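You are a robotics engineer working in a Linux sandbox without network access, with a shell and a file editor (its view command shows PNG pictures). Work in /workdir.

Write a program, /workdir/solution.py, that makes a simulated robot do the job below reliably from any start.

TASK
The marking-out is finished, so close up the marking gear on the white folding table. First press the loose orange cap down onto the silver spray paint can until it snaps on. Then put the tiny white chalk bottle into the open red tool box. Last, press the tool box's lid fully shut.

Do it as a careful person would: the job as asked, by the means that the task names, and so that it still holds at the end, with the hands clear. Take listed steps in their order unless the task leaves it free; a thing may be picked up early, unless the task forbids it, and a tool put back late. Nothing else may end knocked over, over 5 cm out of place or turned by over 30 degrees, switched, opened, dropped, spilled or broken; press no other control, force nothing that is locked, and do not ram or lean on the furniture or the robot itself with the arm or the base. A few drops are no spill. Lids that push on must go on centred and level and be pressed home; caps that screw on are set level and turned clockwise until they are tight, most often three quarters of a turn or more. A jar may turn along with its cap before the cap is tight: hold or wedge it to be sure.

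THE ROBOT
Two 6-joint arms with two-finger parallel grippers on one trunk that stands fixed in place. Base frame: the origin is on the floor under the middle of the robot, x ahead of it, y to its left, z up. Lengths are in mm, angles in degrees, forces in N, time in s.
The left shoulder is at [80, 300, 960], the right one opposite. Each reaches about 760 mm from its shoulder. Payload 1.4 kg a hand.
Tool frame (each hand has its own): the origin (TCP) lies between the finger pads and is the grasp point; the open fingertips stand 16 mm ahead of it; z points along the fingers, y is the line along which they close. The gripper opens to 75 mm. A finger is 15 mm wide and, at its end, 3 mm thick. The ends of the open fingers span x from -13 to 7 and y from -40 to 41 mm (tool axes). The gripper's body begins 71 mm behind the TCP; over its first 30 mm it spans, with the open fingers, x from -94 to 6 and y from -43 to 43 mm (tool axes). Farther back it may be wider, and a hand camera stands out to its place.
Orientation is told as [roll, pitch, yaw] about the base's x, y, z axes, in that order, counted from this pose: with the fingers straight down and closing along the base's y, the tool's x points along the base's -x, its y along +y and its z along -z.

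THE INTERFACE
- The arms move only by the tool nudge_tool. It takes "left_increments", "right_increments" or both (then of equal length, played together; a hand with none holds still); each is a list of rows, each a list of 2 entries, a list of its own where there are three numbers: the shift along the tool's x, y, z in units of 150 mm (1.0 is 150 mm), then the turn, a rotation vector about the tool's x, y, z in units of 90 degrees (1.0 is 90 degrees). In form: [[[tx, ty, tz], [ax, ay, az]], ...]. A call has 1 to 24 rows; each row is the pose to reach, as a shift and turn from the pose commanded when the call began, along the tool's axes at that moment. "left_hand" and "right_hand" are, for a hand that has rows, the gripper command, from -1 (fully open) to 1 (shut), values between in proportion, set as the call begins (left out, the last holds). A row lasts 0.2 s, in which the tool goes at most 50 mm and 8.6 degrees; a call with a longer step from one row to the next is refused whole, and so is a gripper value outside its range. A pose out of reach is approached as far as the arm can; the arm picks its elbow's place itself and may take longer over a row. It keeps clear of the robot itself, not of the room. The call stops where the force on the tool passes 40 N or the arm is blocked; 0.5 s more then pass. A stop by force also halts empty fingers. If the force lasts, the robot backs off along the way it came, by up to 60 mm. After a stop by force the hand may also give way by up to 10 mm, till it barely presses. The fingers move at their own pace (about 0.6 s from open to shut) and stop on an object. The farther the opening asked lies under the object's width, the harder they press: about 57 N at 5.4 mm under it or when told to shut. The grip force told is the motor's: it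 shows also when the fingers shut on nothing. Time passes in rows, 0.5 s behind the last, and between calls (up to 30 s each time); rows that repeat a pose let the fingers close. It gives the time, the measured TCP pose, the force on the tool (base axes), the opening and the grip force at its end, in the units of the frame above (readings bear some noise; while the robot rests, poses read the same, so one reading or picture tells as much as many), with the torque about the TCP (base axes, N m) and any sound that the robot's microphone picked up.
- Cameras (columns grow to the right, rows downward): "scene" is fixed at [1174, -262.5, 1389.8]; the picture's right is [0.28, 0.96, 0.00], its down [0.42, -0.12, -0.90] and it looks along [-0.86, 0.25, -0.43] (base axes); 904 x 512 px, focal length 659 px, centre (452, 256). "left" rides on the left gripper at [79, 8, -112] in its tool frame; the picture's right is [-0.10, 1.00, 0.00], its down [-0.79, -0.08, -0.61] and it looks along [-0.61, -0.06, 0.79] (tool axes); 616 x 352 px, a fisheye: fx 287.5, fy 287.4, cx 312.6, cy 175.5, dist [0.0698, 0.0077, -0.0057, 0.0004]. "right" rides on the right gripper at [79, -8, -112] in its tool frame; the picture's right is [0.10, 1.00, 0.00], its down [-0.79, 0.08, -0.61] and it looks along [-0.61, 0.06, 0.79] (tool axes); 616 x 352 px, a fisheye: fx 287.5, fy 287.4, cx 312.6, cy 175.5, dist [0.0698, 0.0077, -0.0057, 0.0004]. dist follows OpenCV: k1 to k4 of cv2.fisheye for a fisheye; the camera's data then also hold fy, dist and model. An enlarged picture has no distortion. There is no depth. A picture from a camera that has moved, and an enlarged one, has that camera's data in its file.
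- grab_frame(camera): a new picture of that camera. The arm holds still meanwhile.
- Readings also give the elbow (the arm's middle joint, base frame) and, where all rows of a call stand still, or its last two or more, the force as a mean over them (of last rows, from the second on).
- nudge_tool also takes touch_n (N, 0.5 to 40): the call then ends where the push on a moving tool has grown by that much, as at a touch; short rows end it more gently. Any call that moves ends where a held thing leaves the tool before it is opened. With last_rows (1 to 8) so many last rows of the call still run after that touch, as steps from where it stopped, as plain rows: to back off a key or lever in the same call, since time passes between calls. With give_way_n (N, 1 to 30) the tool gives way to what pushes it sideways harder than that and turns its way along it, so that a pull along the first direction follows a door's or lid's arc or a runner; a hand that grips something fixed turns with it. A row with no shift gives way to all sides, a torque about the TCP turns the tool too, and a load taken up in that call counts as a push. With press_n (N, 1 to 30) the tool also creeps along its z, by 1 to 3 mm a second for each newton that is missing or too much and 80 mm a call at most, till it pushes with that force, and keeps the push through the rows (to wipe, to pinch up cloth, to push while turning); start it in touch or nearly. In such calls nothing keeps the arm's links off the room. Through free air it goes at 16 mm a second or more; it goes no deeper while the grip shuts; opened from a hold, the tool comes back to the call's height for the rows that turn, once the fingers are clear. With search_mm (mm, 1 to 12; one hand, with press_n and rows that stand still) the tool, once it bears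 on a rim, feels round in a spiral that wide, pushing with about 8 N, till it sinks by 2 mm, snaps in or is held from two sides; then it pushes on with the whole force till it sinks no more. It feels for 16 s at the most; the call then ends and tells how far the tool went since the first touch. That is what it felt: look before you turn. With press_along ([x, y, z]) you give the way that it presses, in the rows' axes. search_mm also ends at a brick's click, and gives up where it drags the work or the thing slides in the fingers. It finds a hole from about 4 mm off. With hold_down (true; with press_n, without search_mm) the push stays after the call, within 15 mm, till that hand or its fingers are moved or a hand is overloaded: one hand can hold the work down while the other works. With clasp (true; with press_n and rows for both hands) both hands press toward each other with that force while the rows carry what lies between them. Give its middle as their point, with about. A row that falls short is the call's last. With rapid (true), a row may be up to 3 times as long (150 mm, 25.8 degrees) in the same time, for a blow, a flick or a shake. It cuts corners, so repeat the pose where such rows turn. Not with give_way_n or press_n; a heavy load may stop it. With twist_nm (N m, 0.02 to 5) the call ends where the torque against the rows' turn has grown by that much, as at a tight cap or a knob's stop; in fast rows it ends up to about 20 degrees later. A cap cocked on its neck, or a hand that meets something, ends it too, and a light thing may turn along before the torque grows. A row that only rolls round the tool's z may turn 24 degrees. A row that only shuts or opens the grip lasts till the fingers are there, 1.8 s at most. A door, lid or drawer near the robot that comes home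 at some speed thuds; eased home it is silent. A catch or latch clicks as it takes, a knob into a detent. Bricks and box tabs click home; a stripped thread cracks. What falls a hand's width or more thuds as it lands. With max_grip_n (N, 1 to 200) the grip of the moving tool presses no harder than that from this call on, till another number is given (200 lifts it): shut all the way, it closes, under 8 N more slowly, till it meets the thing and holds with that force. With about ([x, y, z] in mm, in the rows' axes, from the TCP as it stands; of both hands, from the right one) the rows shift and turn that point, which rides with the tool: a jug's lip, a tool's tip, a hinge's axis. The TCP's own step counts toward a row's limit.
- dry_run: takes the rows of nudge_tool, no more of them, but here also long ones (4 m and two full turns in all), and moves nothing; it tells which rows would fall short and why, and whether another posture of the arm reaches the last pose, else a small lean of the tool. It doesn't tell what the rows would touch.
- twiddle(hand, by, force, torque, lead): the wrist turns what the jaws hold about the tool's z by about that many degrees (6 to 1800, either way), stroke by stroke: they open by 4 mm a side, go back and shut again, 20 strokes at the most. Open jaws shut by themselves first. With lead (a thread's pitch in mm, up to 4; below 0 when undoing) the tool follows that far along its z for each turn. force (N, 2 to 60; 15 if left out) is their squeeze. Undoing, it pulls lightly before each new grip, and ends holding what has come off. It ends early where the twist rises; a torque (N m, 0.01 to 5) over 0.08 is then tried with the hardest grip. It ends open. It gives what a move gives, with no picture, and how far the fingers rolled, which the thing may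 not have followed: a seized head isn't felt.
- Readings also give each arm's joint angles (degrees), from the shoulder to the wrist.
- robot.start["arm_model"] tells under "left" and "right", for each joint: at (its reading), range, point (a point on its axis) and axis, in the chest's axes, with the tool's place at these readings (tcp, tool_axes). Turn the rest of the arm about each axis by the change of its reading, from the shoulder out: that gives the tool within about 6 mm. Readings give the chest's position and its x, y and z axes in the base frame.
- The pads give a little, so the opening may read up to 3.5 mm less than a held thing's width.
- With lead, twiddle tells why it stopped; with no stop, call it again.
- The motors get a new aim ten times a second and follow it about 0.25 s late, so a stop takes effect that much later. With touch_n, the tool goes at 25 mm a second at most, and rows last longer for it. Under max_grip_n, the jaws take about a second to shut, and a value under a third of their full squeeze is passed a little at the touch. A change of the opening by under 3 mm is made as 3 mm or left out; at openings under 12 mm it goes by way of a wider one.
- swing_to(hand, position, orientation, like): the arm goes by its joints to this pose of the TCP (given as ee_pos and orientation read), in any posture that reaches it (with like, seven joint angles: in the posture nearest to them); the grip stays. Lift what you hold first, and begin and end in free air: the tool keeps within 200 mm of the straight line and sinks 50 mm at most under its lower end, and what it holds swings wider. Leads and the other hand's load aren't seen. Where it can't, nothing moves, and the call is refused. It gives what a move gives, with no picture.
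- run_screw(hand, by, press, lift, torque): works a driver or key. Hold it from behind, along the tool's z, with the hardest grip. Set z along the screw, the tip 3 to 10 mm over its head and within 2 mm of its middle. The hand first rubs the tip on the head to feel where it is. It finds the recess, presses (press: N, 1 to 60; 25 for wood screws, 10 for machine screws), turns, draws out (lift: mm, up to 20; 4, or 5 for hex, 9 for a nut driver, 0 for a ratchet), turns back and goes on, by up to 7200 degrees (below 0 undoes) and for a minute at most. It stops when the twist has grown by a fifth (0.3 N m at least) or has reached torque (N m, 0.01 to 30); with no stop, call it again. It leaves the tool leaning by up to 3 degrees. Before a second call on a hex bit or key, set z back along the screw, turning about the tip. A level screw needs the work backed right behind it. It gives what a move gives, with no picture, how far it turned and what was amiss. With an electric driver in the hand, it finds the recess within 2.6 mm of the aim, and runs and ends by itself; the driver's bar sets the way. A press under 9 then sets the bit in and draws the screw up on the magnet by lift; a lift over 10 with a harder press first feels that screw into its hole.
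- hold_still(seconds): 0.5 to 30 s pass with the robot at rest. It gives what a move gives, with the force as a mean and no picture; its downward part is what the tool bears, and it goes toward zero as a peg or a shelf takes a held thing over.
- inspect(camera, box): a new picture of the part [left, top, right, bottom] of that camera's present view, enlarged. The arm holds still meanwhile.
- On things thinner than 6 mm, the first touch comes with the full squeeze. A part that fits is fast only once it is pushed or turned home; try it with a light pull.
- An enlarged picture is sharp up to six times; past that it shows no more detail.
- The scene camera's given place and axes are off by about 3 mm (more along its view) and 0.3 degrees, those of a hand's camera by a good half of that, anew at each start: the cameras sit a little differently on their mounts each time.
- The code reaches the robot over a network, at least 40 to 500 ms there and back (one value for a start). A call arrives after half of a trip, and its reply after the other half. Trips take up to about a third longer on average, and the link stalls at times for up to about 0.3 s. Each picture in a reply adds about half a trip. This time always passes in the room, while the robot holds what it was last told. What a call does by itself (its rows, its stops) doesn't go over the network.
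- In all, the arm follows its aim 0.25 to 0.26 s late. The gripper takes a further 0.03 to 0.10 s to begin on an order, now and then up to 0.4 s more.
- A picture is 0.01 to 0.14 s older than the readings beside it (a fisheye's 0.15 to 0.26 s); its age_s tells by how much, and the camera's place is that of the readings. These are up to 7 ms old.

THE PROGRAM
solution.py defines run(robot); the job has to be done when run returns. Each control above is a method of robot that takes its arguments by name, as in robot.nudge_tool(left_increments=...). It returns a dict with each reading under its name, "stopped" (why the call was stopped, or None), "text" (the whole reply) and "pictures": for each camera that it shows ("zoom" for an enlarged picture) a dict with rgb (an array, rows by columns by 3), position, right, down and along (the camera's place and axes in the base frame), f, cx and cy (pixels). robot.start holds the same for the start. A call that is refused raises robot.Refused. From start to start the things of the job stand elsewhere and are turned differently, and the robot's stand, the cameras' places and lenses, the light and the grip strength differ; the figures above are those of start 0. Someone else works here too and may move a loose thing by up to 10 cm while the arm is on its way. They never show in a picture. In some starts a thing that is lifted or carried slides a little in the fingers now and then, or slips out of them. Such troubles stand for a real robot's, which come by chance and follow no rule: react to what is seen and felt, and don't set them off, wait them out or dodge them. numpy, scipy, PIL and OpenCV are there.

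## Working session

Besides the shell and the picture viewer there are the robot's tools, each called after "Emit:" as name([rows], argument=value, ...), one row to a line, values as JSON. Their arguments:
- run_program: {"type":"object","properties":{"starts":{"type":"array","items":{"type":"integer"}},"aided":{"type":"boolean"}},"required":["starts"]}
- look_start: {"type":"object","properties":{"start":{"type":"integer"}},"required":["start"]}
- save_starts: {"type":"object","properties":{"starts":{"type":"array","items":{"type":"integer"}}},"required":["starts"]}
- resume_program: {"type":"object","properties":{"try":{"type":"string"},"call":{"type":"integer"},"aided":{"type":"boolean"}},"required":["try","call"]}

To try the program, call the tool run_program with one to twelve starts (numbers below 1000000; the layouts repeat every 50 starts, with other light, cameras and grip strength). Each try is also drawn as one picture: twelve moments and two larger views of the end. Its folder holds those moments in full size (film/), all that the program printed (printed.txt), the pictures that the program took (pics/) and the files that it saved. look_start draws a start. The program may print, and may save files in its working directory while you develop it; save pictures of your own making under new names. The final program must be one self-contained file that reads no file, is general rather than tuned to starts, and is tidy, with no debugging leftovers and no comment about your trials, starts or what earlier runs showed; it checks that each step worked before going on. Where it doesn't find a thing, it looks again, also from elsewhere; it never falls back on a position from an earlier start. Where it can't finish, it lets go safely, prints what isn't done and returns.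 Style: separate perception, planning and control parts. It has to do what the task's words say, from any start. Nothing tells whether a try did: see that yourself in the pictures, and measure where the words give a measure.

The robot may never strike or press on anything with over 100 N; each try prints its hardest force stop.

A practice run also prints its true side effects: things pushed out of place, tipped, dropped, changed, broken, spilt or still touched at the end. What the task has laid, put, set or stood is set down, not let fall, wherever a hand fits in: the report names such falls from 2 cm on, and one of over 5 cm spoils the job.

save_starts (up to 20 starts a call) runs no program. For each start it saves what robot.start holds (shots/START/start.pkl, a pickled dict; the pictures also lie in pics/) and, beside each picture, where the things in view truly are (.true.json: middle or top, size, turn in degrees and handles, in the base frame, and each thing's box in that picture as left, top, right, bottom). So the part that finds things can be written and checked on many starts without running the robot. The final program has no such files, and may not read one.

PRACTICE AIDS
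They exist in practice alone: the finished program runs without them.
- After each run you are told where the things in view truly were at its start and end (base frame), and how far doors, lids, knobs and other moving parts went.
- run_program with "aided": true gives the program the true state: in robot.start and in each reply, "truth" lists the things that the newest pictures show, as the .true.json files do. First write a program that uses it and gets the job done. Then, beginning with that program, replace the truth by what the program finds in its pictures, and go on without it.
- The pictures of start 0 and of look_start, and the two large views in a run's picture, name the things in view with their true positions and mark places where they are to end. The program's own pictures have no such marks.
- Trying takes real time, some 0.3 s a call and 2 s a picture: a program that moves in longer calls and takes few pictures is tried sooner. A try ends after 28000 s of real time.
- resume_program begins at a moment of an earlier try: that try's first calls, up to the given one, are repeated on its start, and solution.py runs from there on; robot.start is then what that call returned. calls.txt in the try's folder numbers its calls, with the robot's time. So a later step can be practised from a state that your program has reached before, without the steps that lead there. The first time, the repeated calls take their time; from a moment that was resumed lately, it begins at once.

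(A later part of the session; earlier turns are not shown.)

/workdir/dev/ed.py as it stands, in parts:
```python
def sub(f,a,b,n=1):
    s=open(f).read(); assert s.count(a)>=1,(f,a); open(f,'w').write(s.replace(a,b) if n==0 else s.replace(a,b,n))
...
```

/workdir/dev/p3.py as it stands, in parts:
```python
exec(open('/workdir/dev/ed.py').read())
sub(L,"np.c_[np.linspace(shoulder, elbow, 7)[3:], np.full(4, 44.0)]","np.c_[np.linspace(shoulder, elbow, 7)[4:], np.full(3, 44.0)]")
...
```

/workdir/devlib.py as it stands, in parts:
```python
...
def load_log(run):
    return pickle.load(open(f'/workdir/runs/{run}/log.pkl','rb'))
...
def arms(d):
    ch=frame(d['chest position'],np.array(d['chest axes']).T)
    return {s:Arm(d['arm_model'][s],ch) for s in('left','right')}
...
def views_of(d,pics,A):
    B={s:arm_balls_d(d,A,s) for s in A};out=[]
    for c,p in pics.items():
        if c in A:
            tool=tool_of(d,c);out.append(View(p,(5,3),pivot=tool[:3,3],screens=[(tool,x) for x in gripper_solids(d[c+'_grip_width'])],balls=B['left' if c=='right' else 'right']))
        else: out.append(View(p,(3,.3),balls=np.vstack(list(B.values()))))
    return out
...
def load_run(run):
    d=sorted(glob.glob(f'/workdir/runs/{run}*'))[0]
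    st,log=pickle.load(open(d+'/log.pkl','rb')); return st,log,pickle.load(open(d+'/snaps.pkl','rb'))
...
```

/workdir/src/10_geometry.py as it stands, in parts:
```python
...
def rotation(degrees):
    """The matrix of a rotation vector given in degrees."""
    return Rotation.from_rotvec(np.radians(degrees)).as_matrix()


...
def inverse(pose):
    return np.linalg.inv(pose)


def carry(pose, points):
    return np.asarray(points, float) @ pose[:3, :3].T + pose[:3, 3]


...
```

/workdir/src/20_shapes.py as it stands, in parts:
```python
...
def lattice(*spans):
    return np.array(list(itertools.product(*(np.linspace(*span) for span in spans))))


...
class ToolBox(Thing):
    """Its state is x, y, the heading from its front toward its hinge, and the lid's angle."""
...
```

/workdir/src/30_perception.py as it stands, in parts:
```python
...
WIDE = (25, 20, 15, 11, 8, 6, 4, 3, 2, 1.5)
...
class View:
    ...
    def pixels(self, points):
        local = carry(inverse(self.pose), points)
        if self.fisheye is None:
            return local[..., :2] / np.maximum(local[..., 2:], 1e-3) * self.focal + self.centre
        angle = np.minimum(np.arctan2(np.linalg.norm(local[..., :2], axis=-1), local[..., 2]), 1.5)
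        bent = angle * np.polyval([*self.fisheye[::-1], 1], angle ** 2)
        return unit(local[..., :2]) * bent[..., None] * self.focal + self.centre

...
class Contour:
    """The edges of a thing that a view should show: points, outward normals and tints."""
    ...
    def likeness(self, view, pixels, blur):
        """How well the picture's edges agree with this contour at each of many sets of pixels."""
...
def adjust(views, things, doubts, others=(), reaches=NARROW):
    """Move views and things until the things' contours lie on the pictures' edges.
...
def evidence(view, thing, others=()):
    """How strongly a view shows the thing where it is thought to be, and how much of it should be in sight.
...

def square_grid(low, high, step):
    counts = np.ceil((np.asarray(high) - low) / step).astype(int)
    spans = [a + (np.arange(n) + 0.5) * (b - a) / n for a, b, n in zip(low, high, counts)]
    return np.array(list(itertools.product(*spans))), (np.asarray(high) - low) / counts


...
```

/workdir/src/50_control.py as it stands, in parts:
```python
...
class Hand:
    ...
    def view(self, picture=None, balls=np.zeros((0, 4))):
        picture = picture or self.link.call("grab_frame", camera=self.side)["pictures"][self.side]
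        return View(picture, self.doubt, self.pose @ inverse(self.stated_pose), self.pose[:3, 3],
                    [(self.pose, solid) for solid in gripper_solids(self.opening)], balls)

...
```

```bash
cd /workdir; cat dev/dbg.py dev/ed.py dev/kin.py dbg.sh; cat devlib.py; ls dev runs
```

```text
import pickle as _pickle, time as _time
np.set_printoptions(precision=1,suppress=True,linewidth=200)
LOG=[];TRUTH={};_F=open('debug.txt','w');_T0=_time.time();SNAPS=[]
NAMES={'cap':'marking paint cap','can':'marking paint can','bottle':'chalk bottle','tool box':'tool box'}
def _w(*a): print(f"[{len(LOG)} {_time.process_time():.0f}s]",*a,file=_F,flush=True)
_call=Link.call
def _logged(self,name,**a):
    r=_call(self,name,**a)
    for t in r.get('truth',[]) or []: TRUTH[t['name']]=t
    LOG.append((name,{k:(v if 'increments' not in k else [len(v),v[-1]]) for k,v in a.items()},dict(r)))
    if r.get('heard') or r.get('stopped'): _w('EVENT',r.get('heard'),r.get('stopped'))
    for k in('left_hand','right_hand'):
        if k in a: _w('grip',k,round(a[k],2),r[k[:-4]+'grip_width'],r[k[:-4]+'finger_force'],r[k[:-4]+'ee_pos'])
    return r
Link.call=_logged
def DBG(tag,*a):
    if tag in('box','found','check','held','joint'):
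        thing,found,views,scene=a
        if found is None: return _w(tag,thing.name,None)
        t=TRUTH.get(NAMES[thing.name]);mid=found.middle if thing.name!='tool box' else found.foot+[0,0,61]
        ev=[evidence(v,found,scene.standing()+scene.carried() if tag!='held' else ()) for v in views]
        _w(tag,thing.name,found.state,'err',mid-t['centre'] if t else '',' '.join(f"{e/max(s,.01):.2f}({s:.1f})" for e,s in ev),*([v.state for v in views] if thing.name=='tool box' else []))
        if tag=='joint' and thing.name=='cap' and t and 'marking paint can' in TRUTH: _w('   relative err',(mid-t['centre'])-(scene.can.middle-TRUTH['marking paint can']['centre']),'true off',np.array(t['centre'])-TRUTH['marking paint can']['centre'])
        SNAPS.append((len(LOG),tag,thing.name,found.state.copy(),[(v.assumed,v.correction()) for v in views]))
    elif tag=='plan':
        def f(x):
            if isinstance(x,np.ndarray): return f"{x[:3,3]} z{x[:3,2].round(2).tolist()}"
            if isinstance(x,LidPlan): return f(x.gripped[0])+f(x.gripped[-1])+f(x.loose[-1])
            return x
        _w(tag,a[0],a[1],*map(f,a[2]))
    else: _w(tag,*a)
_print=print
_run=run
def run(robot):
    for t in robot.start.get('truth',[]): TRUTH[t['name']]=t
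    try: _run(robot)
    finally: _pickle.dump((dict(robot.start),LOG),open('log.pkl','wb'));_pickle.dump(SNAPS,open('snaps.pkl','wb'));_w('end')
def sub(f,a,b,n=1):
    s=open(f).read(); assert s.count(a)>=1,(f,a); open(f,'w').write(s.replace(a,b) if n==0 else s.replace(a,b,n))
G='/workdir/src/10_geometry.py';S='/workdir/src/20_shapes.py';P='/workdir/src/30_perception.py';J='/workdir/src/60_job.py';C='/workdir/src/50_control.py';L='/workdir/src/40_planning.py'
"""Kinematic dry run of the whole job with true things (no pictures)."""
import sys; sys.path.insert(0,'/workdir')
import devlib
from devlib import *
class Fake:
    class Refused(Exception): pass
    def __init__(s,st):
        s.start=st; s.r={k:v for k,v in st.items() if k!='pictures'}; s.A=arms(st); s.job=None; s.rows=0
        for h in s.A:
            q=np.array(st[h+'_joint angles'])[s.A[h].moving]; s.set(h,q)
        s.start=dict(st,**s.r)
    def set(s,h,q):
        P=s.A[h].poses(q)[0]; j=np.zeros(7); j[s.A[h].moving]=q
        s.r.update({h+'_joint angles':j,h+'_ee_pos':P[:3,3],h+'_orientation':Rotation.from_matrix(P[:3,:3]@FINGERS_DOWN).as_euler('xyz',degrees=True)})
    def nudge_tool(s,**a):
        h='left' if 'left_increments' in a else 'right'; hand=s.job.hands[h=='right']; text=''
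        A=copy.copy(s.A[h]); A.limits=A.limits+[-3,3]
        q=np.array(s.r[h+'_joint angles'])[A.moving]
        for t,r in a[h+'_increments']:
            q,ok=A.solve(hand.command@frame(np.array(t)*150,rotation(np.array(r)*90)),q); q=q[0]; s.rows+=1
            if not ok[0]: text='out of reach'; break
        s.set(h,q)
        if h+'_hand' in a:
            w=(1-a[h+'_hand'])*37.5
            if w==0: w={40:66,15:33,2.5:5,8.0:17}.get(a['max_grip_n'],0)
            s.r[h+'_grip_width']=w
        return dict(s.r,stopped=None,text=text)
class KJob(Job):
    def look(s,*a): 
        if s.carrier: s.scene.held.put(s.carrier.pose@s.carrier.grasp)
        if s.carrier and s.jitter and s.scene.held not in s.jit:
            s.jit.add(s.scene.held); s.carrier.grasp=s.carrier.grasp@frame(s.rng.normal(0,1.5,3),rotation(s.rng.normal(0,2,3)))
    def observe(s,play):
        for t in s.scene.things:
            if t in s.scene.lost: t.state=s.T[t.name].state.copy()
        s.scene.lost=set(); return []
    def learn(s,v): pass
    def find_box(s): s.scene.box.state=s.T['tool box'].state.copy(); s.scene.lost.discard(s.scene.box)
    def travel(s,hand,goal):
        t=time.process_time(); r=s.link.robot.rows
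        try: Job.travel(s,hand,goal)
        finally: s.times.append((round(time.process_time()-t,1),s.link.robot.rows-r,hand.side[0],goal[:3,3].round().astype(int).tolist()))
def press(self,pose,place,sound,least,most):
    self.follow([pose]); self.link.sounds+=sound; return True
Hand.press=press
def one(n,jitter=True,change=None,verbose=False):
    st,T=load_start(n%50); rb=Fake(st); job=KJob(rb); rb.job=job; job.T=T; job.times=[]; job.jitter=jitter; job.jit=set(); job.rng=np.random.default_rng(n)
    if change: change(T,job.rng)
    plans=[]
    devlib.DBG=lambda tag,*a: plans.append(f"{a[0][0]}{max(a[1]):.0f}"+(f"/{a[2][0]}" if isinstance(a[2][0],int) else '')) if tag=='plan' else None
    t=time.process_time(); out=[]
    devlib.print=lambda *a: out.append(' '.join(a))
    devlib.Job=lambda r: job
    try: devlib.run(rb)
    finally: devlib.Job=Job
    print(n,f"{time.process_time()-t:.0f}s rows {rb.rows}",' '.join(plans),[x for x in job.times if x[0]>3 or verbose],*out,flush=True)
    return job
if __name__=='__main__':
    for n in map(int,sys.argv[1:]): one(n)
#!/bin/sh
# usage: dbg.sh run pattern
for d in /workdir/runs/$1*; do echo "== $d"; grep -E "$2" $d/debug.txt | cut -c1-${3:-150}; done
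import glob,pickle,json,os,sys
_src=''.join(open(f).read() for f in sorted(glob.glob('/workdir/src/[1-6]*.py')))
exec(compile(_src,'src','exec'),globals())
np.set_printoptions(precision=1,suppress=True,linewidth=170)
def tool_of(o,h): return frame(o[h+'_ee_pos'],Rotation.from_euler('xyz',o[h+'_orientation'],degrees=True).as_matrix()@FINGERS_DOWN)
def true_things(T):
    out={}
    for n,C in (('marking paint cap',Cap),('marking paint can',Can),('chalk bottle',Bottle)):
        if n in T: out[C.name]=C(*T[n]['centre'][:2])
    if 'tool box' in T:
        t=T['tool box'];out['tool box']=ToolBox(*t['centre'][:2],t['yaw']+90)
    return out
def load_start(s):
    d=pickle.load(open(f'/workdir/shots/{s}/start.pkl','rb'));T={}
    for c in ('scene','left','right'):
        for t in json.load(open(f'/workdir/shots/{s}/pics/000_{c}.true.json'))['things']: T.setdefault(t['name'],t)
    return d,true_things(T)
def draw(view,things,k=1.5,others=(),gamma=.8,text=''):
    im=cv2.resize(np.clip(255*(view.image/255)**gamma,0,255).astype(np.uint8),None,fx=k,fy=k,interpolation=cv2.INTER_CUBIC)
    for t in things:
        c=Contour(view,t,[*things,*others])
        if len(c)<1: continue
        o,s=c.match(view,2)
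        for u,oo,ss in zip(c.pixels,o,s):
            cv2.circle(im,tuple(np.round(((u+.5)*k-.5)*8).astype(int).tolist()),7,(0,255,0) if ss>3 and abs(oo)<1.2 else (255,0,255),-1,cv2.LINE_AA,3)
    cv2.putText(im,text,(4,16),0,.5,(255,255,0),1)
    return im
def sheet(ims,cols,path='/workdir/view/a.png'):
    h=max(i.shape[0] for i in ims);w=max(i.shape[1] for i in ims)
    ims=[np.pad(i,((0,h-i.shape[0]),(0,w-i.shape[1]),(0,0))) for i in ims];ims+=[ims[0]*0]*(-len(ims)%cols)
    cv2.imwrite(path,np.vstack([np.hstack(ims[i:i+cols]) for i in range(0,len(ims),cols)])[...,::-1])
def load_log(run):
    return pickle.load(open(f'/workdir/runs/{run}/log.pkl','rb'))
def hand_views(run,side):
    st,L=load_log(run);rd=st;out=[];TR={}
    for i,(n,a,r) in enumerate(L):
        if 'left_ee_pos' in r: rd=r
        for t in r.get('truth',[]) or []: TR[t['name']]=t
        if n=='grab_frame' and a['camera']==side:
            tool=tool_of(rd,side);out.append((i,View(r['pictures'][side],[(tool,x) for x in gripper_solids(rd[side+'_grip_width'])],tool[:3,3]),dict(TR),rd))
    return out

def DBG(*a): pass
def arms(d):
    ch=frame(d['chest position'],np.array(d['chest axes']).T)
    return {s:Arm(d['arm_model'][s],ch) for s in('left','right')}
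def arm_balls_d(d,A,side):
    sp=Space(A[side],np.eye(4),hand_balls(d[side+'_grip_width']),[]);b=np.c_[sp.centres(np.array(d[side+'_joint angles'])[A[side].moving])[0],sp.radii];return b[b[:,3]>=9]
def views_of(d,pics,A):
    B={s:arm_balls_d(d,A,s) for s in A};out=[]
    for c,p in pics.items():
        if c in A:
            tool=tool_of(d,c);out.append(View(p,(5,3),pivot=tool[:3,3],screens=[(tool,x) for x in gripper_solids(d[c+'_grip_width'])],balls=B['left' if c=='right' else 'right']))
        else: out.append(View(p,(3,.3),balls=np.vstack(list(B.values()))))
    return out
import time
def load_run(run):
    d=sorted(glob.glob(f'/workdir/runs/{run}*'))[0]
    st,log=pickle.load(open(d+'/log.pkl','rb')); return st,log,pickle.load(open(d+'/snaps.pkl','rb'))
def fake_job(st):
    class R:
        start=st
        class Refused(Exception): pass
    return Job(R())
def job_at(run,n):
    st,log,SN=load_run(run); job=fake_job(st); sc=job.scene
    rd=lambda k:([st]+[r for _,_,r in log[:k] if 'left_ee_pos' in r])[-1]
    job.link.readings=rd(n); last=None
    for i,tag,name,state,views in SN:
        if i<=n and tag!='held':
            t=[t for t in sc.things if t.name==name][0]; t.state=state.copy(); sc.lost.discard(t); last=(i,views)
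    i,views=last
    if i:
        pics=[list(log[j][2]['pictures'].values())[0] for j in range(i) if log[j][0] in('inspect','grab_frame')][-3:]
        for h,p,(a,c) in zip(job.hands,pics[1:],views[1:]):
            tool=tool_of(rd(i),h.side); h.error=inverse(tool)@c@a@inverse(View(p,(1,1)).assumed)@tool
    return job
dev:
core.py
dbg.py
e1.py
e2.py
e3.py
e4.py
e5.py
e6.py
e7.py
e8.py
ed.py
kin.py
oor.py
ov.py
p1.py
p2.py
p3.py
pics.py
t1.py
t2.py
t3.py
t4.py
t_box.py
tr.py
w.py
x1.py
x2.py
x3.py
x4.py
x5.py
x_probe.py

runs:
002_start1
004_start3
005_start3
006_start3
007_start3
008_start3
009_start3
010_start103
010_start153
010_start3
010_start53
011_start3
012_start3
013_start0
014_start2
015_start2
016_start3
017_start3
018_start0
018_start1
018_start4
019_start1
019_start5
019_start6
020_start1
021_start1
021_start10
021_start11
021_start12
021_start7
021_start8
```

```bash
cd /workdir; cat dev/tr.py | head -30; cat runs/021_start1/printed.txt; ./dbg.sh 021_start1/ 'press|EVENT|plan|grip' 200 | head -50
```

```text
import sys; sys.path.insert(0,'/workdir')
from devlib import *
import glob
run=sorted(glob.glob(f'/workdir/runs/{sys.argv[1]}*'))[0]
st,log=pickle.load(open(run+'/log.pkl','rb'))
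side=sys.argv[2]; a,b=int(sys.argv[3]),int(sys.argv[4])
names=sys.argv[5:] 
for i,(n,ar,r) in enumerate(log[a-1:b],a):
    T={t['name']:t for t in r.get('truth',[]) or []}
    s=f"{i} {n[:6]} "
    k=side+'_increments'
    if k in ar: s+=f"{ar[k][0]} {np.array(ar[k][1][0])*150} {np.array(ar[k][1][1])*90} "
    if 'left_ee_pos' in r: s+=f"-> {np.array(r[side+'_ee_pos'])} {np.array(r[side+'_orientation'])} F{np.array(r[side+'_ft_force'])} w{r[side+'_grip_width']} t{r['clock']} {r.get('heard') or ''} {r.get('stopped') or ''}"
    for nm in names:
        for kk in T:
            if kk.endswith(nm): s+=f" {nm}{np.array(T[kk]['centre'])}"
    print(s)
cap_can: the left hand was stopped: out of reach
cap_can: the right hand was stopped: stopped in row 3 (right hand): the arm was blocked; the commanded pose is now the measured one
cap_can: the can is not where it was
cap_can: the right hand is held up by something
cap_can: the right hand was stopped: stopped in row 9 (right hand): the held thing left the tool; the commanded pose is now the measured one
cap_can: the left hand was stopped: out of reach
Stopped: it went wrong too often. Not done: press the cap onto the can; put the chalk bottle into the tool box; press the lid shut.
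== /workdir/runs/021_start1/calls.txt
== /workdir/runs/021_start1/debug.txt
== /workdir/runs/021_start1/film
== /workdir/runs/021_start1/film.png
== /workdir/runs/021_start1/log.pkl
== /workdir/runs/021_start1/pics
== /workdir/runs/021_start1/printed.txt
== /workdir/runs/021_start1/snaps.pkl
== /workdir/runs/021_start1/solution.pygrep: /workdir/runs/021_start1/calls.txt/debug.txt: Not a directory
grep: /workdir/runs/021_start1/debug.txt/debug.txt: Not a directory
grep: /workdir/runs/021_start1/film/debug.txt: No such file or directory
grep: /workdir/runs/021_start1/film.png/debug.txt: Not a directory
grep: /workdir/runs/021_start1/log.pkl/debug.txt: Not a directory
grep: /workdir/runs/021_start1/pics/debug.txt: No such file or directory
grep: /workdir/runs/021_start1/printed.txt/debug.txt: Not a directory
grep: /workdir/runs/021_start1/snaps.pkl/debug.txt: Not a directory
grep: /workdir/runs/021_start1/solution.py/debug.txt: Not a directory
```

```bash
cd /workdir; grep -E 'press|EVENT|plan|grip' runs/021_start1/debug.txt | cut -c1-170 | head -24; python - <<'E'
import sys; sys.path.insert(0,'/workdir')
from devlib import *
st,log=load_log('021_start1')
for i,(n,a,r) in enumerate(log,1):
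    if r.get('stopped') or 'out of reach' in r.get('text',''):
        print(i,r['text'][:700].replace('\n',' | ')); print()
        if i>70: break
E
```

```text
[7 43s] plan left [11.3, 9.2] 10 [261.9 198.3 778. ] z[-0.09, -0.15, -0.98]
[10 43s] grip left_hand -1.0 75.0 0.2 [199.6, 140.6, 1009.3]
[27 51s] plan right [8.8, 9.3] 50 [257.6 197.4 778. ] z[0.0, 0.77, -0.64]
[29 51s] grip right_hand -1.0 75.0 0.0 [406.7, -128.8, 999.5]
[43 57s] grip right_hand 1.0 66.4 33.1 [263.0, 206.1, 778.0]
[66 112s] press 2.0 [ 0.8 -1.1  0.6] 
[67 113s] press 5.0 [-0.8 -0.9 -0.4] 
[68 113s] press 8.0 [-0.3 -1.3 -1.8] 
[69 113s] press 11.0 [-0.9 -1.4 -3.1] 
[70 113s] EVENT snap stopped in row 3 (right hand): the arm was blocked; the commanded pose is now the measured one
[139 249s] EVENT thud, thud stopped in row 9 (right hand): the held thing left the tool; the commanded pose is now the measured one
[147 352s] plan left [7.2, -inf] -60 [404.6 373.5 773.7] z[0.44, -0.19, -0.87]
[150 352s] grip left_hand -1.0 75.0 0.1 [340.5, 316.8, 1006.8]
[169 356s] grip left_hand 1.0 67.0 33.6 [405.2, 372.0, 776.5]
[174 358s] EVENT pop None
[181 361s] grip right_hand -0.07 40.0 0.1 [262.6, -322.2, 1062.0]
[202 368s] grip left_hand -1.0 75.0 0.2 [408.3, 370.5, 782.6]
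20 clock: 68.5 | left_ee_pos: [258.2, 197.7, 791.0] | left_orientation: [1.3, -12.6, -119.3] | left_ft_force: [1.1, 1.0, 2.0] | left_ft_torque: [0.05, 0.0, -0.04] | left_grip_width: 75.0 | left_finger_force: 0.1 | left_joint angles: [29.0, 5.8, 0.0, 145.4, 27.6, 77.4, -90.1] | left_elbow: [100.9, 277.0, 1223.1] | left hand out of reach, approached as far as the arm can: row 4 (row 4: the arm would meet the robot's body; short by 7.0 mm and 0.0 degrees) | right_ee_pos: [265.8, -319.6, 1058.5] | right_orientation: [-0.2, -30.1, 15.7] | right_ft_force: [1.3, -0.2, 1.5] | right_ft_torque: [-0.06, -0.02, 0.03] | right_grip_width: 75.0 | right_finger_force: 0.0 | right_joint angles: [-11.0, -27.5, 0.0, 108.9, 71.3, 77.1, -23.5] | rig

70 clock: 162.7 | left_ee_pos: [258.3, 320.3, 1059.2] | left_orientation: [-2.1, -30.0, -14.2] | left_ft_force: [0.3, 0.3, 0.2] | left_ft_torque: [0.02, -0.01, -0.02] | left_grip_width: 75.0 | left_finger_force: 0.0 | left_joint angles: [-13.4, -28.1, 0.0, 108.8, 73.0, 74.8, -24.5] | left_elbow: [-41.9, 275.8, 1192.9] | right_ee_pos: [359.4, 233.7, 944.2] | right_orientation: [-2.2, -50.2, 46.9] | right_ft_force: [0.0, -0.7, 1.1] | right_ft_torque: [-0.03, 0.13, -0.01] | right_grip_width: 66.4 | right_finger_force: 33.1 | right_joint angles: [64.0, 46.1, 0.0, 59.9, 25.5, 105.2, 11.3] | right_elbow: [152.2, -111.0, 1143.1] | right joints allow a turn about the tool's z of: [100.0, -10.0] | chest position: [0.0, 0.0, 960.1] | chest a

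139 clock: 351.8 | left_ee_pos: [261.1, 321.1, 1061.3] | left_orientation: [-1.2, -33.1, -14.9] | left_ft_force: [0.2, -0.7, -0.2] | left_ft_torque: [-0.01, 0.02, -0.06] | left_grip_width: 75.0 | left_finger_force: 0.1 | left_joint angles: [-14.3, -30.1, 0.0, 110.3, 70.7, 73.5, -25.2] | left_elbow: [-49.0, 272.1, 1187.9] | right_ee_pos: [275.9, 188.1, 878.6] | right_orientation: [-7.8, -7.6, 159.2] | right_ft_force: [1.5, 1.5, 1.6] | right_ft_torque: [-0.1, -0.02, -0.04] | right_grip_width: 24.7 | right_finger_force: 0.0 | right_joint angles: [68.4, 60.8, 0.0, 35.5, 75.9, 82.4, -89.8] | right_elbow: [152.0, -67.0, 1088.9] | right joints allow a turn about the tool's z of: [0.0, -20.0] | chest position: [0.0, 0.0, 960.1] | chest axes
```

```bash
cd /workdir; cp -r runs/021_start1 /tmp/x 2>/dev/null; python - <<'E'
import sys; sys.path.insert(0,'/workdir')
from devlib import *
st,log=load_log('021_start1')
for i,(n,a,r) in enumerate(log,1):
    if 63<=i<=72 and 'right_increments' in a:
        k=a['right_increments']; print(i,k[0],np.array(k[1][0])*150,np.array(k[1][1])*90,r['right_ee_pos'],r['right_orientation'],r['right_ft_force'],r.get('heard'))
print(log[69][2]['text'][700:])
# all presses: total command offset
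import glob
for d in sorted(glob.glob('runs/0[12]*')):
    try: st,log=load_log(d[5:])
    except Exception as e: continue
    for i,(n,a,r) in enumerate(log):
        if r.get('heard') and ('snap' in r['heard'] or 'click' in r['heard']):
            h='left' if 'left_increments' in a else 'right'
            if h+'_increments' not in a: continue
            tot=np.zeros(3);rot=np.zeros(3);j=i
            while h+'_increments' in log[j][1]:
                k=log[j][1][h+'_increments'][1]; tot+=np.array(k[0])*150; rot+=np.array(k[1])*90; j-=1
            print(d[5:],r['heard'],h[0],round(np.linalg.norm(tot)),round(np.linalg.norm(rot)),r[h+'_ft_force'],np.round(r[h+'_joint angles']),r['stopped'] and 'STOP')
E
```

```text
66 3 [29.  -2.6 15. ] [ 0.5  3.9 -0.8] [358.8, 232.1, 945.2] [-2.4, -50.8, 47.4] [3.5, 9.0, 4.9] None
67 3 [27.  -1.3  7. ] [ 0.5  4.5 -1.2] [357.2, 232.3, 944.2] [-2.6, -50.5, 47.6] [-0.2, -1.8, 4.1] None
68 3 [25.4 -1.5  8.1] [ 0.4  4.5 -1.1] [357.7, 231.9, 942.8] [-2.5, -50.2, 47.5] [1.1, 4.2, 10.0] None
69 3 [24.9 -1.6  8.2] [ 0.5  4.5 -1.1] [357.1, 231.8, 941.5] [-2.8, -50.0, 47.8] [2.0, 3.1, 11.9] None
70 3 [23.6 -1.1  8.7] [ 0.4  4.5 -1.1] [359.4, 233.7, 944.2] [-2.2, -50.2, 46.9] [0.0, -0.7, 1.1] snap
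71 4 [-50.4  -1.6 -41.9] [-0. -0.  0.] [352.0, 220.3, 972.1] [-4.5, -43.2, 48.9] [-4.8, -10.9, -9.4] None
xes: [[1.0, 0.0, 0.0], [0.0, 1.0, 0.0], [0.0, 0.0, 1.0]]
heard: snap
stops so far: 1
stopped in row 3 (right hand): the arm was blocked; the commanded pose is now the measured one
011_start3 click r 35 0 [1.6, 0.7, -3.0] [ 19.  14.   0. 172. -79. 109.   5.] None
012_start3 click r 15 0 [3.3, -0.4, -1.5] [ 14.  -2.   0. 165. -63. 101.  92.] None
013_start0 click r 15 0 [1.6, -1.2, -3.7] [ 17.  30.   0. 164. -88. 109.  94.] None
015_start2 click r 41 4 [-7.3, -2.4, -2.4] [ 32.   6.   0. 107.  26. 103. -71.] None
017_start3 snap l 17 0 [-3.3, 3.4, -3.8] [35. 12.  0. 85. 58. 90. -2.] None
017_start3 click r 305 23 [2.6, 0.1, -1.0] [ 26.  -3.   0. 149.  -9. 126.  32.] None
018_start0 snap l 41 6 [-5.4, 1.2, 11.0] [28. 30.  0. 76. 66. 86.  3.] None
018_start0 click r 310 22 [2.8, -0.8, -6.1] [ 28.  17.   0. 156. -64. 137.  13.] None
018_start4 snap r 119 22 [0.8, -0.2, 13.8] [49. 24.  0. 95.  9. 93.  4.] None
018_start4 click r 312 21 [3.2, 0.1, -2.8] [ 29.  18.   0. 156. -66. 138.  13.] None
019_start5 snap r 94 16 [0.9, 2.0, 13.9] [56. 38.  0. 64. 44. 87. -2.] None
019_start5 click r 271 19 [1.1, 0.4, -2.9] [ 39. -16.   0. 141. -13. 144.  26.] None
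019_start6 snap r 78 14 [0.4, 2.2, 13.9] [51. 32.  0. 75. 46. 93. 10.] None
019_start6 click r 304 12 [3.5, 0.1, -1.3] [ 16.  -5.   0. 155. -22. 103.  14.] None
021_start1 snap r 138 23 [0.0, -0.7, 1.1] [ 64.  46.   0.  60.  26. 105.  11.] STOP
021_start10 snap l 53 10 [-2.8, 4.3, 11.6] [ 37.  11.   0. 100.  46.  91.   7.] None
021_start10 click r 303 30 [3.4, 0.0, -0.6] [ 14. -10.   0. 154. -14. 118.  18.] None
021_start11 snap l 87 18 [-4.1, 0.7, 14.4] [ 36.  10.   0. 103.  33.  92.   6.] None
021_start12 snap r 94 18 [-2.4, -2.9, 10.8] [50. 26.  0. 88. 29. 93.  1.] None
021_start7 snap r 71 12 [0.7, 2.7, 12.3] [51. 31.  0. 76. 44. 87. -8.] None
021_start8 snap l 70 13 [-2.8, 1.0, 12.8] [39. 20.  0. 91. 40. 87. -8.] None
021_start8 click l 300 13 [3.2, -1.2, -4.6] [ 22.  15.   0. 158. -66. 111.   3.] None
```

```bash
cd /workdir; cat > dev/jumps.py <<'E'
import sys; sys.path.insert(0,'/workdir')
from devlib import *
import glob
for d in sorted(sum([glob.glob(f'/workdir/runs/{p}*') for p in sys.argv[1:]],[])):
    try: st,log=load_log(os.path.basename(d))
    except Exception as e: continue
    last={t['name']:np.array(t['centre']) for t in st.get('truth',[])}; rd=st; out=[]; grip=set()
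    for i,(n,a,r) in enumerate(log,1):
        if 'left_ee_pos' in r: rd=r
        holding_=any(rd[h+'_finger_force']>1.5 and rd[h+'_grip_width']>20 for h in('left','right'))
        for t in r.get('truth',[]) or []:
            if t['name'] not in('marking paint cap','marking paint can','chalk bottle','tool box'): continue
            c=np.array(t['centre']); p=last.get(t['name'],c)
            if np.linalg.norm(c-p)>8 and abs(c[2]-p[2])<4 and c[2]<850 and not (holding_ and min(np.linalg.norm(rd[h+'_ee_pos']-c) for h in('left','right'))<50): out.append((i,t['name'][-6:],p.round(),(c-p).round()))
            last[t['name']]=c
    print(os.path.basename(d),*out)
E
python dev/jumps.py 017 018 019 02
```

```text
017_start3
018_start0
018_start1
018_start4
019_start1
019_start5
019_start6
021_start1 (140, 'nt can', array([314., 374., 773.]), array([16., 32.,  0.])) (140, 'nt cap', array([397., 336., 774.]), array([15., 32., -1.]))
021_start10
021_start11
021_start12 (22, 'nt can', array([371.,  96., 843.]), array([ 9., -9.,  0.])) (22, 'nt cap', array([260., 100., 768.]), array([ 9., -5.,  0.]))
021_start7
021_start8
```

```bash
cd /workdir; cat dev/ov.py; grep -E 'check|found|box' runs/021_start12/debug.txt | cut -c1-230 | head -24
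```

```text
# overlay: run, cols, calls (snapshots at that call)
import sys; sys.path.insert(0,'/workdir')
from devlib import *
import glob
run=sorted(glob.glob(f'/workdir/runs/{sys.argv[1]}*'))[0]
st,log=pickle.load(open(run+'/log.pkl','rb')); SN=pickle.load(open(run+'/snaps.pkl','rb'))
CL={'cap':Cap,'can':Can,'bottle':Bottle}
ims=[]
for a in sys.argv[3:]:
    a,_,which=a.partition(':'); n=int(a); things={}; vs=None
    for i,tag,name,state,views in SN:
        if i<=n and tag!='held':
            t=ToolBox(*state) if name=='tool box' else CL[name](0,0); t.state=state; things[name]=t
            if i==n: vs=views
    if n: pics=[list(log[j][2]['pictures'].values())[0] for j in range(n) if log[j][0] in('inspect','grab_frame')][-3:]
    else: pics=[st['pictures'][c] for c in('scene','left','right')]
    for k,(p,(assumed,corr)) in enumerate(zip(pics,vs)):
        if which and str(k) not in which: continue
        v=View(p,(1,1)); v.assumed=corr@assumed
        ims.append(draw(v,list(things.values()),k=616/v.size[0],text=f'{n}/{k}')[:420])
sheet(ims,int(sys.argv[2]))
[0 12s] box tool box [529.6 -38.2   0.2 105. ] err [-0.4  1.8  0. ] 0.87(0.6) 0.51(0.3) 0.71(0.4) [ 2.  -2.5  3.   0.1  0.2  0. ] [-6.2  4.4 -3.2 -1.1  4.1  1.2] [ 0.8  2.6  1.2 -0.2 -1.6 -2.6]
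[8 13s] check tool box [528.8 -33.8   0.2 105. ] err [-1.2  6.2  0. ] 0.83(0.6) 0.26(0.2) 0.73(0.3) [ 0.6  0.5  3.3  0.2  0.2 -0. ] [-1.  -0.1  0.6  4.3  0.9 -4.1] [-0.7 -1.7  5.4  0.4 -1.6 -2.8]
[8 19s] found cap [252.9 109.9 740.    0.    0. ] err [-7.1  9.9  0. ] 0.94(0.7) 0.20(1.0) 1.07(1.0)
[8 29s] found can [363.  114.2 740.    0.    0. ] err [-4.   8.2  0.5] 0.62(0.6) -0.03(1.0) 0.53(1.0)
[8 40s] found bottle [325.3  29.7 740.    0.    0. ] err [-5.7  7.7  0.5] 0.74(0.2) -0.04(0.6) 0.47(1.0)
[15 44s] check tool box [527.7 -33.8   0.1 105. ] err [-2.3  6.2  0. ] 0.83(0.6) 0.47(0.1) 0.90(0.6) [-0.  -0.3  3.5  0.2  0.2 -0.1] [-4.2  2.5 -0.3  2.4  2.6  3.1] [ 0.1 -1.5  4.3 -0.6 -0.1  0.7]
[15 44s] check cap [252.8 111.3 740.    0.    0. ] err [-7.2 11.3  0. ] 1.09(0.4) 0.18(1.0) 1.08(1.0)
[15 44s] check can [365.2 109.4 740.    0.    0. ] err [-3.8  9.4 -0.5] 0.60(0.6) 0.01(0.8) 0.35(1.0)
[15 44s] check bottle [325.4  31.5 740.    0.    0. ] err [-5.6  9.5  0.5] 0.80(0.2) -0.07(0.1) 0.55(1.0)
[21 45s] check tool box [528.1 -34.3   0.2 105. ] err [-1.9  5.7  0. ] 0.83(0.6) 0.30(0.0) 0.91(0.6) [ 0.7 -0.3  3.4  0.2  0.2 -0. ] [ -4.5   7.1 -10.7   2.6   0.9   1. ] [ 0.4 -0.4  0.8 -0.1  0.  -0. ]
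[21 45s] check cap [253.4 110.2 740.    0.    0. ] err [-6.6 10.2  0. ] 1.09(0.4) 0.50(0.9) 1.07(1.0)
[21 46s] check can [367.3 104.9 740.    0.    0. ] err [-3.7  8.9 -0.5] 0.61(0.6) 0.04(0.5) 0.35(0.9)
[21 46s] check bottle [325.9  30.8 740.    0.    0. ] err [-5.1  8.8  0.5] 0.80(0.2) 0.00(0.0) 0.58(1.0)
[31 48s] check tool box [524.7 -34.6   0.1 105. ] err [-5.3  5.4  0. ] 0.83(0.6) 0.50(0.3) 0.83(0.2) [-1.7 -0.5  3.7  0.1  0.2  0. ] [ 2.8 -6.9 -2.8  0.4 -0.1  3.5] [-2.   8.7 -5.3  0.3  0.8 -0.4]
[31 48s] check cap [262.7 103.5 740.    0.    0. ] err [-11.3   9.5   0. ] 1.10(0.3) 0.16(1.0) 1.07(1.0)
[31 48s] check can [376.3  91.7 740.    0.    0. ] err [-6.7  7.7  0.5] 0.61(0.6) -0.05(0.9) 0.51(0.6)
[31 48s] check bottle [322.3  29.9 740.    0.    0. ] err [-8.7  7.9  0.5] 0.73(0.2) 0.04(0.9) 0.61(1.0)
[39 52s] check tool box [523.6 -35.3   0.3 105. ] err [-6.4  4.7  0. ] 0.84(0.6) 0.41(0.6) 0.69(0.0) [-1.6  1.   4.8  0.1  0.2  0.3] [-0.2  0.2 -0.8 -0.1 -2.2 -2.9] [-0.6 10.9 -2.  -0.1 -1.7  0.7]
[39 52s] check cap [265.5  98.3 740.    0.    0. ] err [-8.5  4.3  0. ] 0.81(0.3) -0.00(0.4) 1.03(1.0)
[39 52s] check can [375.4  89.2 740.    0.    0. ] err [-7.6  5.2  0.5] 0.62(0.6) 0.11(1.0) 0.55(0.6)
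[39 52s] check bottle [323.6  26.  740.    0.    0. ] err [-7.4  4.   0.5] 0.76(0.2) 0.16(0.9) 0.64(0.5)
[44 55s] check tool box [525.6 -38.3   0.4 105. ] err [-4.4  1.7  0. ] 0.82(0.6) 0.78(0.6) 0.84(0.0) [ 0.3 -2.1  3.1  0.2  0.2  0.3] [-2.1  4.5  5.3 -7.4  3.6 -0.5] [-0.4  1.6 -0.4 -0.7  0.8  0.3]
[44 55s] check cap [266.3  97.5 740.    0.    0. ] err [-7.7  3.5  0. ] 0.98(0.1) 0.74(0.2) 0.99(1.0)
[44 55s] check can [375.3  88.4 740.    0.    0. ] err [-7.7  4.4  0.5] 0.57(0.6) 0.50(1.0) 0.62(0.3)
```

```bash
cd /workdir; python - <<'E'
exec(open('/workdir/dev/ed.py').read())
sub(P,'''def square_grid(low, high, step):''','''def agreement(view, things, others=()):
    """The evidence for all the things per share of them in sight; 0 where next to nothing of them is."""
    found, in_sight = np.sum([evidence(view, thing, [*things, *others]) for thing in things], axis=0)
    return found / max(in_sight, 0.3)


def register(view, things, others=(), tries=4):
    """Align a view with things in known places. If they do not fit at once, try all turns that it may be off by."""
    def refined(state, reaches):
        view.state = state
        adjust([view], things, {view: view.doubt}, others, reaches)
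        merit = sum(evidence(view, thing, [*things, *others])[0] for thing in things)
        return merit - 0.003 * np.sum((view.state / view.doubt) ** 2), view.state

    fits = [refined(view.state, WIDE)]
    if agreement(view, things, others) < 0.5:
        view.state = np.zeros(6)
        turns = lattice(*[(-7.5, 7.5, 13)] * 3)
        merits = np.zeros(len(turns))
        for thing in things:
            contour = Contour(view, thing, [*things, *others], spacing=8.0)
            if len(contour) >= 6:
                turned = (contour.points - view.pivot) @ rotation(turns) + view.pivot
                merits += contour.likeness(view, view.pixels(turned), 3.0) * len(contour) / contour.whole
        cube = merits.reshape(13, 13, 13)
        peaks = np.flatnonzero(cube == ndimage.maximum_filter(cube, 3))
        fits += [refined(np.r_[0, 0, 0, turns[peak]], WIDE[3:]) for peak in peaks[np.argsort(-merits[peaks])][:tries]]
    view.state = max(fits, key=lambda fit: fit[0])[1]


def square_grid(low, high, step):''')
E
cat > dev/reg.py <<'E'
import sys; sys.path.insert(0,'/workdir')
from devlib import *
CL={'cap':Cap,'can':Can,'bottle':Bottle}
def looks(run):
    st,log,SN=load_run(run); things={}; A=arms(st)
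    calls=sorted({i for i,*_ in SN if i})
    for n in calls:
        vs=None; held=None
        for i,tag,name,state,views in SN:
            if i<=n and tag!='held':
                t=ToolBox(*state) if name=='tool box' else CL[name](0,0); t.state=state.copy(); things[name]=t
                if i==n: vs=views
                if i==n and tag=='joint': held=name
        if vs is None: continue
        rd=([st]+[r for _,_,r in log[:n] if 'left_ee_pos' in r])[-1]
        pics=[list(log[j][2]['pictures'].values())[0] for j in range(n) if log[j][0] in('inspect','grab_frame')][-3:]
        yield n,rd,A,pics,vs,{k:copy.deepcopy(t) for k,t in things.items()},held
if __name__=='__main__':
  rng=np.random.default_rng(0); res=[]
  for run in sys.argv[2:]:
    for n,rd,A,pics,vs,things,held in looks(run):
        T=[t for k,t in things.items() if k!=held]; O=[things[held]] if held else []
        if sys.argv[1]=='box': O=[];T=[things['tool box']]
        for k,h in((1,'left'),(2,'right')):
            v=views_of(rd,{h:pics[k]},A)[0]; ref=vs[k][1]@vs[k][0]
            mid=np.array([380,50,800.])
            def off():
                a,b=carry(inverse(v.pose),mid),carry(inverse(ref),mid); return np.linalg.norm(a-b)
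            v.state=np.r_[rng.normal(0,2,3),rng.normal(0,1,3)]; v.assumed=v.pose; v.state=np.zeros(6); e0=off()
            adjust([v],T,{v:v.doubt},O,WIDE); e1=off(); a1=agreement(v,T,O); v.state=np.zeros(6)
            t=time.process_time(); register(v,T,O); e2=off(); a2=agreement(v,T,O); t=time.process_time()-t
            sight=sum(evidence(v,x,T+O)[1] for x in T)
            res.append((e0,e1,e2,a1,a2,t))
            if max(e1,e2)>8 or a2<0.4: print(run,n,h,f"{e0:.0f} wide {e1:.0f} ({a1:.2f}) reg {e2:.0f} ({a2:.2f}) sight {sight:.1f}",flush=True)
  res=np.array(res); print(len(res),(res[:,1]>8).mean(),(res[:,2]>8).mean(),np.percentile(res[:,4],[5,25,50]).round(2).tolist(),res[:,5].mean())
E
export OMP_NUM_THREADS=1; (python dev/reg.py all 021_start12 021_start8 019_start5 > /tmp/r1.txt 2>&1 &  python dev/reg.py all 021_start10 019_start6 018_start4 021_start7 > /tmp/r2.txt 2>&1; wait); cat /tmp/r1.txt /tmp/r2.txt
```

```text
021_start12 8 left 16 wide 22 (0.20) reg 41 (0.72) sight 2.3
021_start12 15 left 10 wide 40 (0.61) reg 40 (0.61) sight 1.4
021_start12 21 left 18 wide 23 (0.69) reg 23 (0.69) sight 1.3
021_start12 31 left 44 wide 35 (0.67) reg 35 (0.67) sight 2.9
021_start12 39 left 44 wide 52 (0.55) reg 52 (0.55) sight 2.7
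021_start12 44 right 15 wide 13 (0.46) reg 13 (0.46) sight 2.1
021_start12 54 right 12 wide 10 (0.22) reg 10 (0.22) sight 0.9
021_start12 63 right 26 wide 19 (0.29) reg 9 (0.43) sight 0.6
021_start12 103 right 29 wide 25 (0.08) reg 25 (0.08) sight 0.0
021_start12 111 right 22 wide 22 (0.00) reg 22 (0.00) sight 0.0
021_start12 115 right 28 wide 28 (0.00) reg 28 (0.00) sight 0.0
021_start12 121 right 20 wide 14 (0.75) reg 14 (0.75) sight 0.9
021_start8 85 right 20 wide 15 (0.43) reg 4 (0.61) sight 0.2
021_start8 92 right 12 wide 12 (0.00) reg 12 (0.00) sight 0.0
021_start8 100 right 14 wide 14 (0.00) reg 14 (0.00) sight 0.0
021_start8 108 right 14 wide 14 (0.00) reg 14 (0.00) sight 0.0
021_start8 123 left 22 wide 16 (0.34) reg 16 (0.34) sight 0.1
021_start8 135 left 29 wide 9 (0.65) reg 9 (0.65) sight 0.4
019_start5 15 right 28 wide 12 (0.34) reg 12 (0.34) sight 1.7
019_start5 21 right 29 wide 30 (0.21) reg 30 (0.21) sight 1.4
019_start5 28 right 25 wide 24 (0.14) reg 17 (0.22) sight 0.6
019_start5 33 right 41 wide 22 (0.74) reg 22 (0.74) sight 0.3
019_start5 41 right 40 wide 19 (0.78) reg 19 (0.78) sight 0.3
019_start5 46 right 37 wide 25 (0.54) reg 25 (0.54) sight 0.4
019_start5 52 right 36 wide 20 (0.83) reg 20 (0.83) sight 0.3
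019_start5 99 left 16 wide 16 (0.00) reg 16 (0.00) sight 0.0
019_start5 106 left 26 wide 26 (0.00) reg 26 (0.00) sight 0.0
019_start5 114 left 12 wide 12 (0.00) reg 12 (0.00) sight 0.0
019_start5 120 left 20 wide 20 (0.00) reg 20 (0.00) sight 0.0
019_start5 126 left 14 wide 14 (0.53) reg 14 (0.53) sight 1.0
019_start5 134 right 37 wide 44 (0.23) reg 44 (0.23) sight 0.2
116 0.2672413793103448 0.25862068965517243 [0.0, 0.57, 0.66] 0.28166154365517226
021_start10 27 left 16 wide 26 (0.37) reg 26 (0.37) sight 1.1
021_start10 41 left 29 wide 8 (0.52) reg 8 (0.52) sight 1.5
021_start10 65 right 22 wide 1 (0.36) reg 1 (0.36) sight 1.4
021_start10 74 right 21 wide 25 (0.42) reg 26 (0.44) sight 0.2
021_start10 94 right 14 wide 13 (0.40) reg 11 (0.47) sight 0.2
021_start10 99 right 13 wide 8 (0.43) reg 10 (0.50) sight 0.3
021_start10 116 right 18 wide 17 (0.37) reg 17 (0.37) sight 0.1
021_start10 127 right 6 wide 13 (0.82) reg 13 (0.82) sight 0.3
019_start6 90 right 23 wide 23 (0.00) reg 23 (0.00) sight 0.0
019_start6 95 right 26 wide 26 (0.00) reg 26 (0.00) sight 0.0
019_start6 103 right 29 wide 29 (0.00) reg 29 (0.00) sight 0.0
019_start6 108 right 18 wide 18 (0.00) reg 18 (0.00) sight 0.0
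019_start6 114 right 22 wide 22 (0.75) reg 22 (0.75) sight 0.9
019_start6 120 right 54 wide 14 (0.39) reg 14 (0.39) sight 0.2
Traceback (most recent call last):
  File "/workdir/dev/reg.py", line 25, in <module>
    v=views_of(rd,{h:pics[k]},A)[0]; ref=vs[k][1]@vs[k][0]
                                         ~~^^^
IndexError: list index out of range
```

```bash
cd /workdir; grep -E 'check|found|plan|joint' runs/019_start5/debug.txt | cut -c1-200 | head -30; python dev/ov.py 019_start5 2 15:12 21:12 28:12
```

```text
[8 13s] check tool box [534.7  -1.2   0.4 105. ] err [  4.7 -11.2   0. ] 0.76(0.9) 0.67(0.1) 0.62(0.1) [ 0.3  2.9  1.5 -0.5  0.4  0. ] [ 0.  -2.1 -0.2  1.8  0.6 -6.8] [-0.9 -4.8 -2.7 -6.2  2.4 -0.7]
[8 18s] found cap [260.5 138.9 740.    0.    0. ] err [  0.5 -11.1   0. ] 0.88(0.8) 1.03(1.0) 1.04(1.0)
[8 30s] found can [362. 125. 740.   0.   0.] err [ 2.  -5.   0.5] 0.67(1.0) 0.55(1.0) 0.45(0.8)
[8 41s] found bottle [272.1 -50.9 740.    0.    0. ] err [ 2.1 -6.9  0.5] 0.49(0.6) 0.41(1.0) 0.61(1.0)
[8 43s] plan right [11.0, 14.0] 30 [259.9 144.4 778. ] z[0.13, 0.48, -0.87]
[15 46s] check tool box [533.4   0.2   0.1 105. ] err [ 3.4 -9.8  0. ] 0.75(0.9) 0.86(0.5) 0.72(0.2) [-0.2  5.4  3.  -0.4  0.1 -0.2] [-1.5  2.2 -2.2 -1.8  0.2 -1.1] [  1.9 -12.3 -12.3   0.2   1.   -1.
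[15 46s] check cap [261.3 148.9 740.    0.    0. ] err [ 1.3 -1.1  0. ] 0.76(0.8) 0.69(0.2) 1.02(1.0)
[15 46s] check can [360.4 126.1 740.    0.    0. ] err [ 0.4 -3.9  0.5] 0.66(1.0) 0.48(0.9) 0.56(0.5)
[15 46s] check bottle [269.2 -48.7 740.    0.    0. ] err [-0.8 -4.7  0.5] 0.47(0.4) 0.00(0.0) 0.00(0.0)
[21 48s] check tool box [532.9   1.4  -0.  105. ] err [ 2.9 -8.6  0. ] 0.70(0.9) 0.87(0.4) 0.73(0.1) [-0.4  2.2  3.1 -0.3 -0.2 -0.3] [0.3 0.4 0.3 0.  0.  0. ] [ 0.9 -4.1 -0.8 -0.2 -0.1  2. ]
[21 48s] check cap [261.1 145.2 740.    0.    0. ] err [ 1.1 -4.8  0. ] 0.89(0.8) 0.79(0.2) 0.97(1.0)
[21 48s] check can [360.2 128.6 740.    0.    0. ] err [ 1.2 -4.4  0.5] 0.64(0.9) 0.46(0.9) 0.63(0.5)
[21 48s] check bottle [269.2 -46.7 740.    0.    0. ] err [-0.8 -2.7  0.5] 0.33(0.2) 0.00(0.0) 0.00(0.0)
[28 49s] check tool box [532.6  -0.9   0.2 105. ] err [  2.6 -10.9   0. ] 0.77(0.9) 0.86(0.4) 0.96(0.0) [ 0.1  5.7  2.2 -0.5  0.2 -0.2] [ 0.1 -1.5 -1.6 -0.1 -0.1 -0.1] [ 0.2  1.3  0.5 -0.6  0.9 -0.6]
[28 50s] check can [359.3 127.9 740.    0.    0. ] err [ 0.3 -5.1  0.5] 0.67(0.9) 0.44(0.8) 0.65(0.5)
[28 50s] check bottle [269.8 -50.3 740.    0.    0. ] err [-0.2 -6.3  0.5] 0.45(0.2) 0.66(0.2) 0.00(0.0)
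[28 51s] joint cap [260.  140.6 757.6  -0.6   0.8] err [ 0.4 -5.1  1.6] 0.82(1.0) 0.88(0.1) 0.93(0.8)
[33 53s] check tool box [533.1  -2.4   0.3 105. ] err [  3.1 -12.4   0. ] 0.78(0.9) 0.86(0.5) 0.87(0.3) [ 0.4  4.   3.  -0.5  0.3 -0.1] [-0.6 -1.6  1.4  0.1  0.2  0.2] [ 0.3  2.1  0.2 -0.2 -1.  -0.4]
[33 53s] check can [359.5 125.4 740.    0.    0. ] err [ 0.5 -7.6  0.5] 0.71(0.9) 0.56(0.9) 0.73(0.3)
[33 53s] check bottle [269.7 -54.2 740.    0.    0. ] err [ -0.3 -10.2   0.5] 0.58(0.5) 0.51(1.0) 0.00(0.0)
[33 54s] joint cap [359.  126.2 950.7  -1.5   0.1] err [ 0.1 -8.   1.7] 0.63(1.0) 0.99(0.5) 0.94(0.8)
[41 55s] check tool box [533.7  -3.6   0.4 105. ] err [  3.7 -13.6   0. ] 0.78(0.9) 0.86(0.5) 0.88(0.3) [ 0.6  2.8  3.5 -0.4  0.3 -0.1] [-0.4 -1.   0.4  0.  -0.   0.1] [-1.6  0.2 -0.2  0.1 -0.2  0.3]
[41 56s] check can [360.  123.7 740.    0.    0. ] err [ 1.  -9.3  0.5] 0.68(0.9) 0.55(1.0) 0.66(0.2)
[41 56s] check bottle [270.1 -56.1 740.    0.    0. ] err [  0.1 -12.1   0.5] 0.55(0.6) 0.51(1.0) 0.00(0.0)
[41 56s] joint cap [358.6 124.6 966.8   0.5  -0.4] err [ 1.4 -8.6  0.8] 0.62(1.0) 1.00(0.5) 0.94(0.8)
[46 58s] check tool box [534.1  -3.9   0.4 105. ] err [  4.1 -13.9   0. ] 0.78(0.9) 0.87(0.5) 0.86(0.3) [ 0.5  2.5  4.  -0.4  0.3 -0.1] [-0.5 -0.4  0.3 -0.   0.   0.1] [ 0.1 -0.8  0.2  0.   0.2  0.1]
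[46 58s] check can [360.2 123.  740.    0.    0. ] err [  1.2 -10.    0.5] 0.73(0.8) 0.53(0.8) 0.79(0.3)
[46 58s] check bottle [270.4 -57.1 740.    0.    0. ] err [  0.4 -13.1   0.5] 0.56(0.6) 0.51(1.0) 0.00(0.0)
[46 59s] joint cap [361.4 122.9 932.5  -0.2   0.2] err [  0.5 -10.    1.5] 0.64(1.0) 1.06(0.6) 0.91(0.8)
[52 60s] check tool box [534.   -4.5   0.5 105. ] err [  4.  -14.5   0. ] 0.78(0.9) 0.87(0.5) 0.93(0.3) [ 0.2  2.3  4.2 -0.4  0.3 -0.1] [-0.4 -0.2  0.  -0.   0.   0. ] [ 0.7 -1.2 -1.1  0.2 -0.2 -0. ]
```

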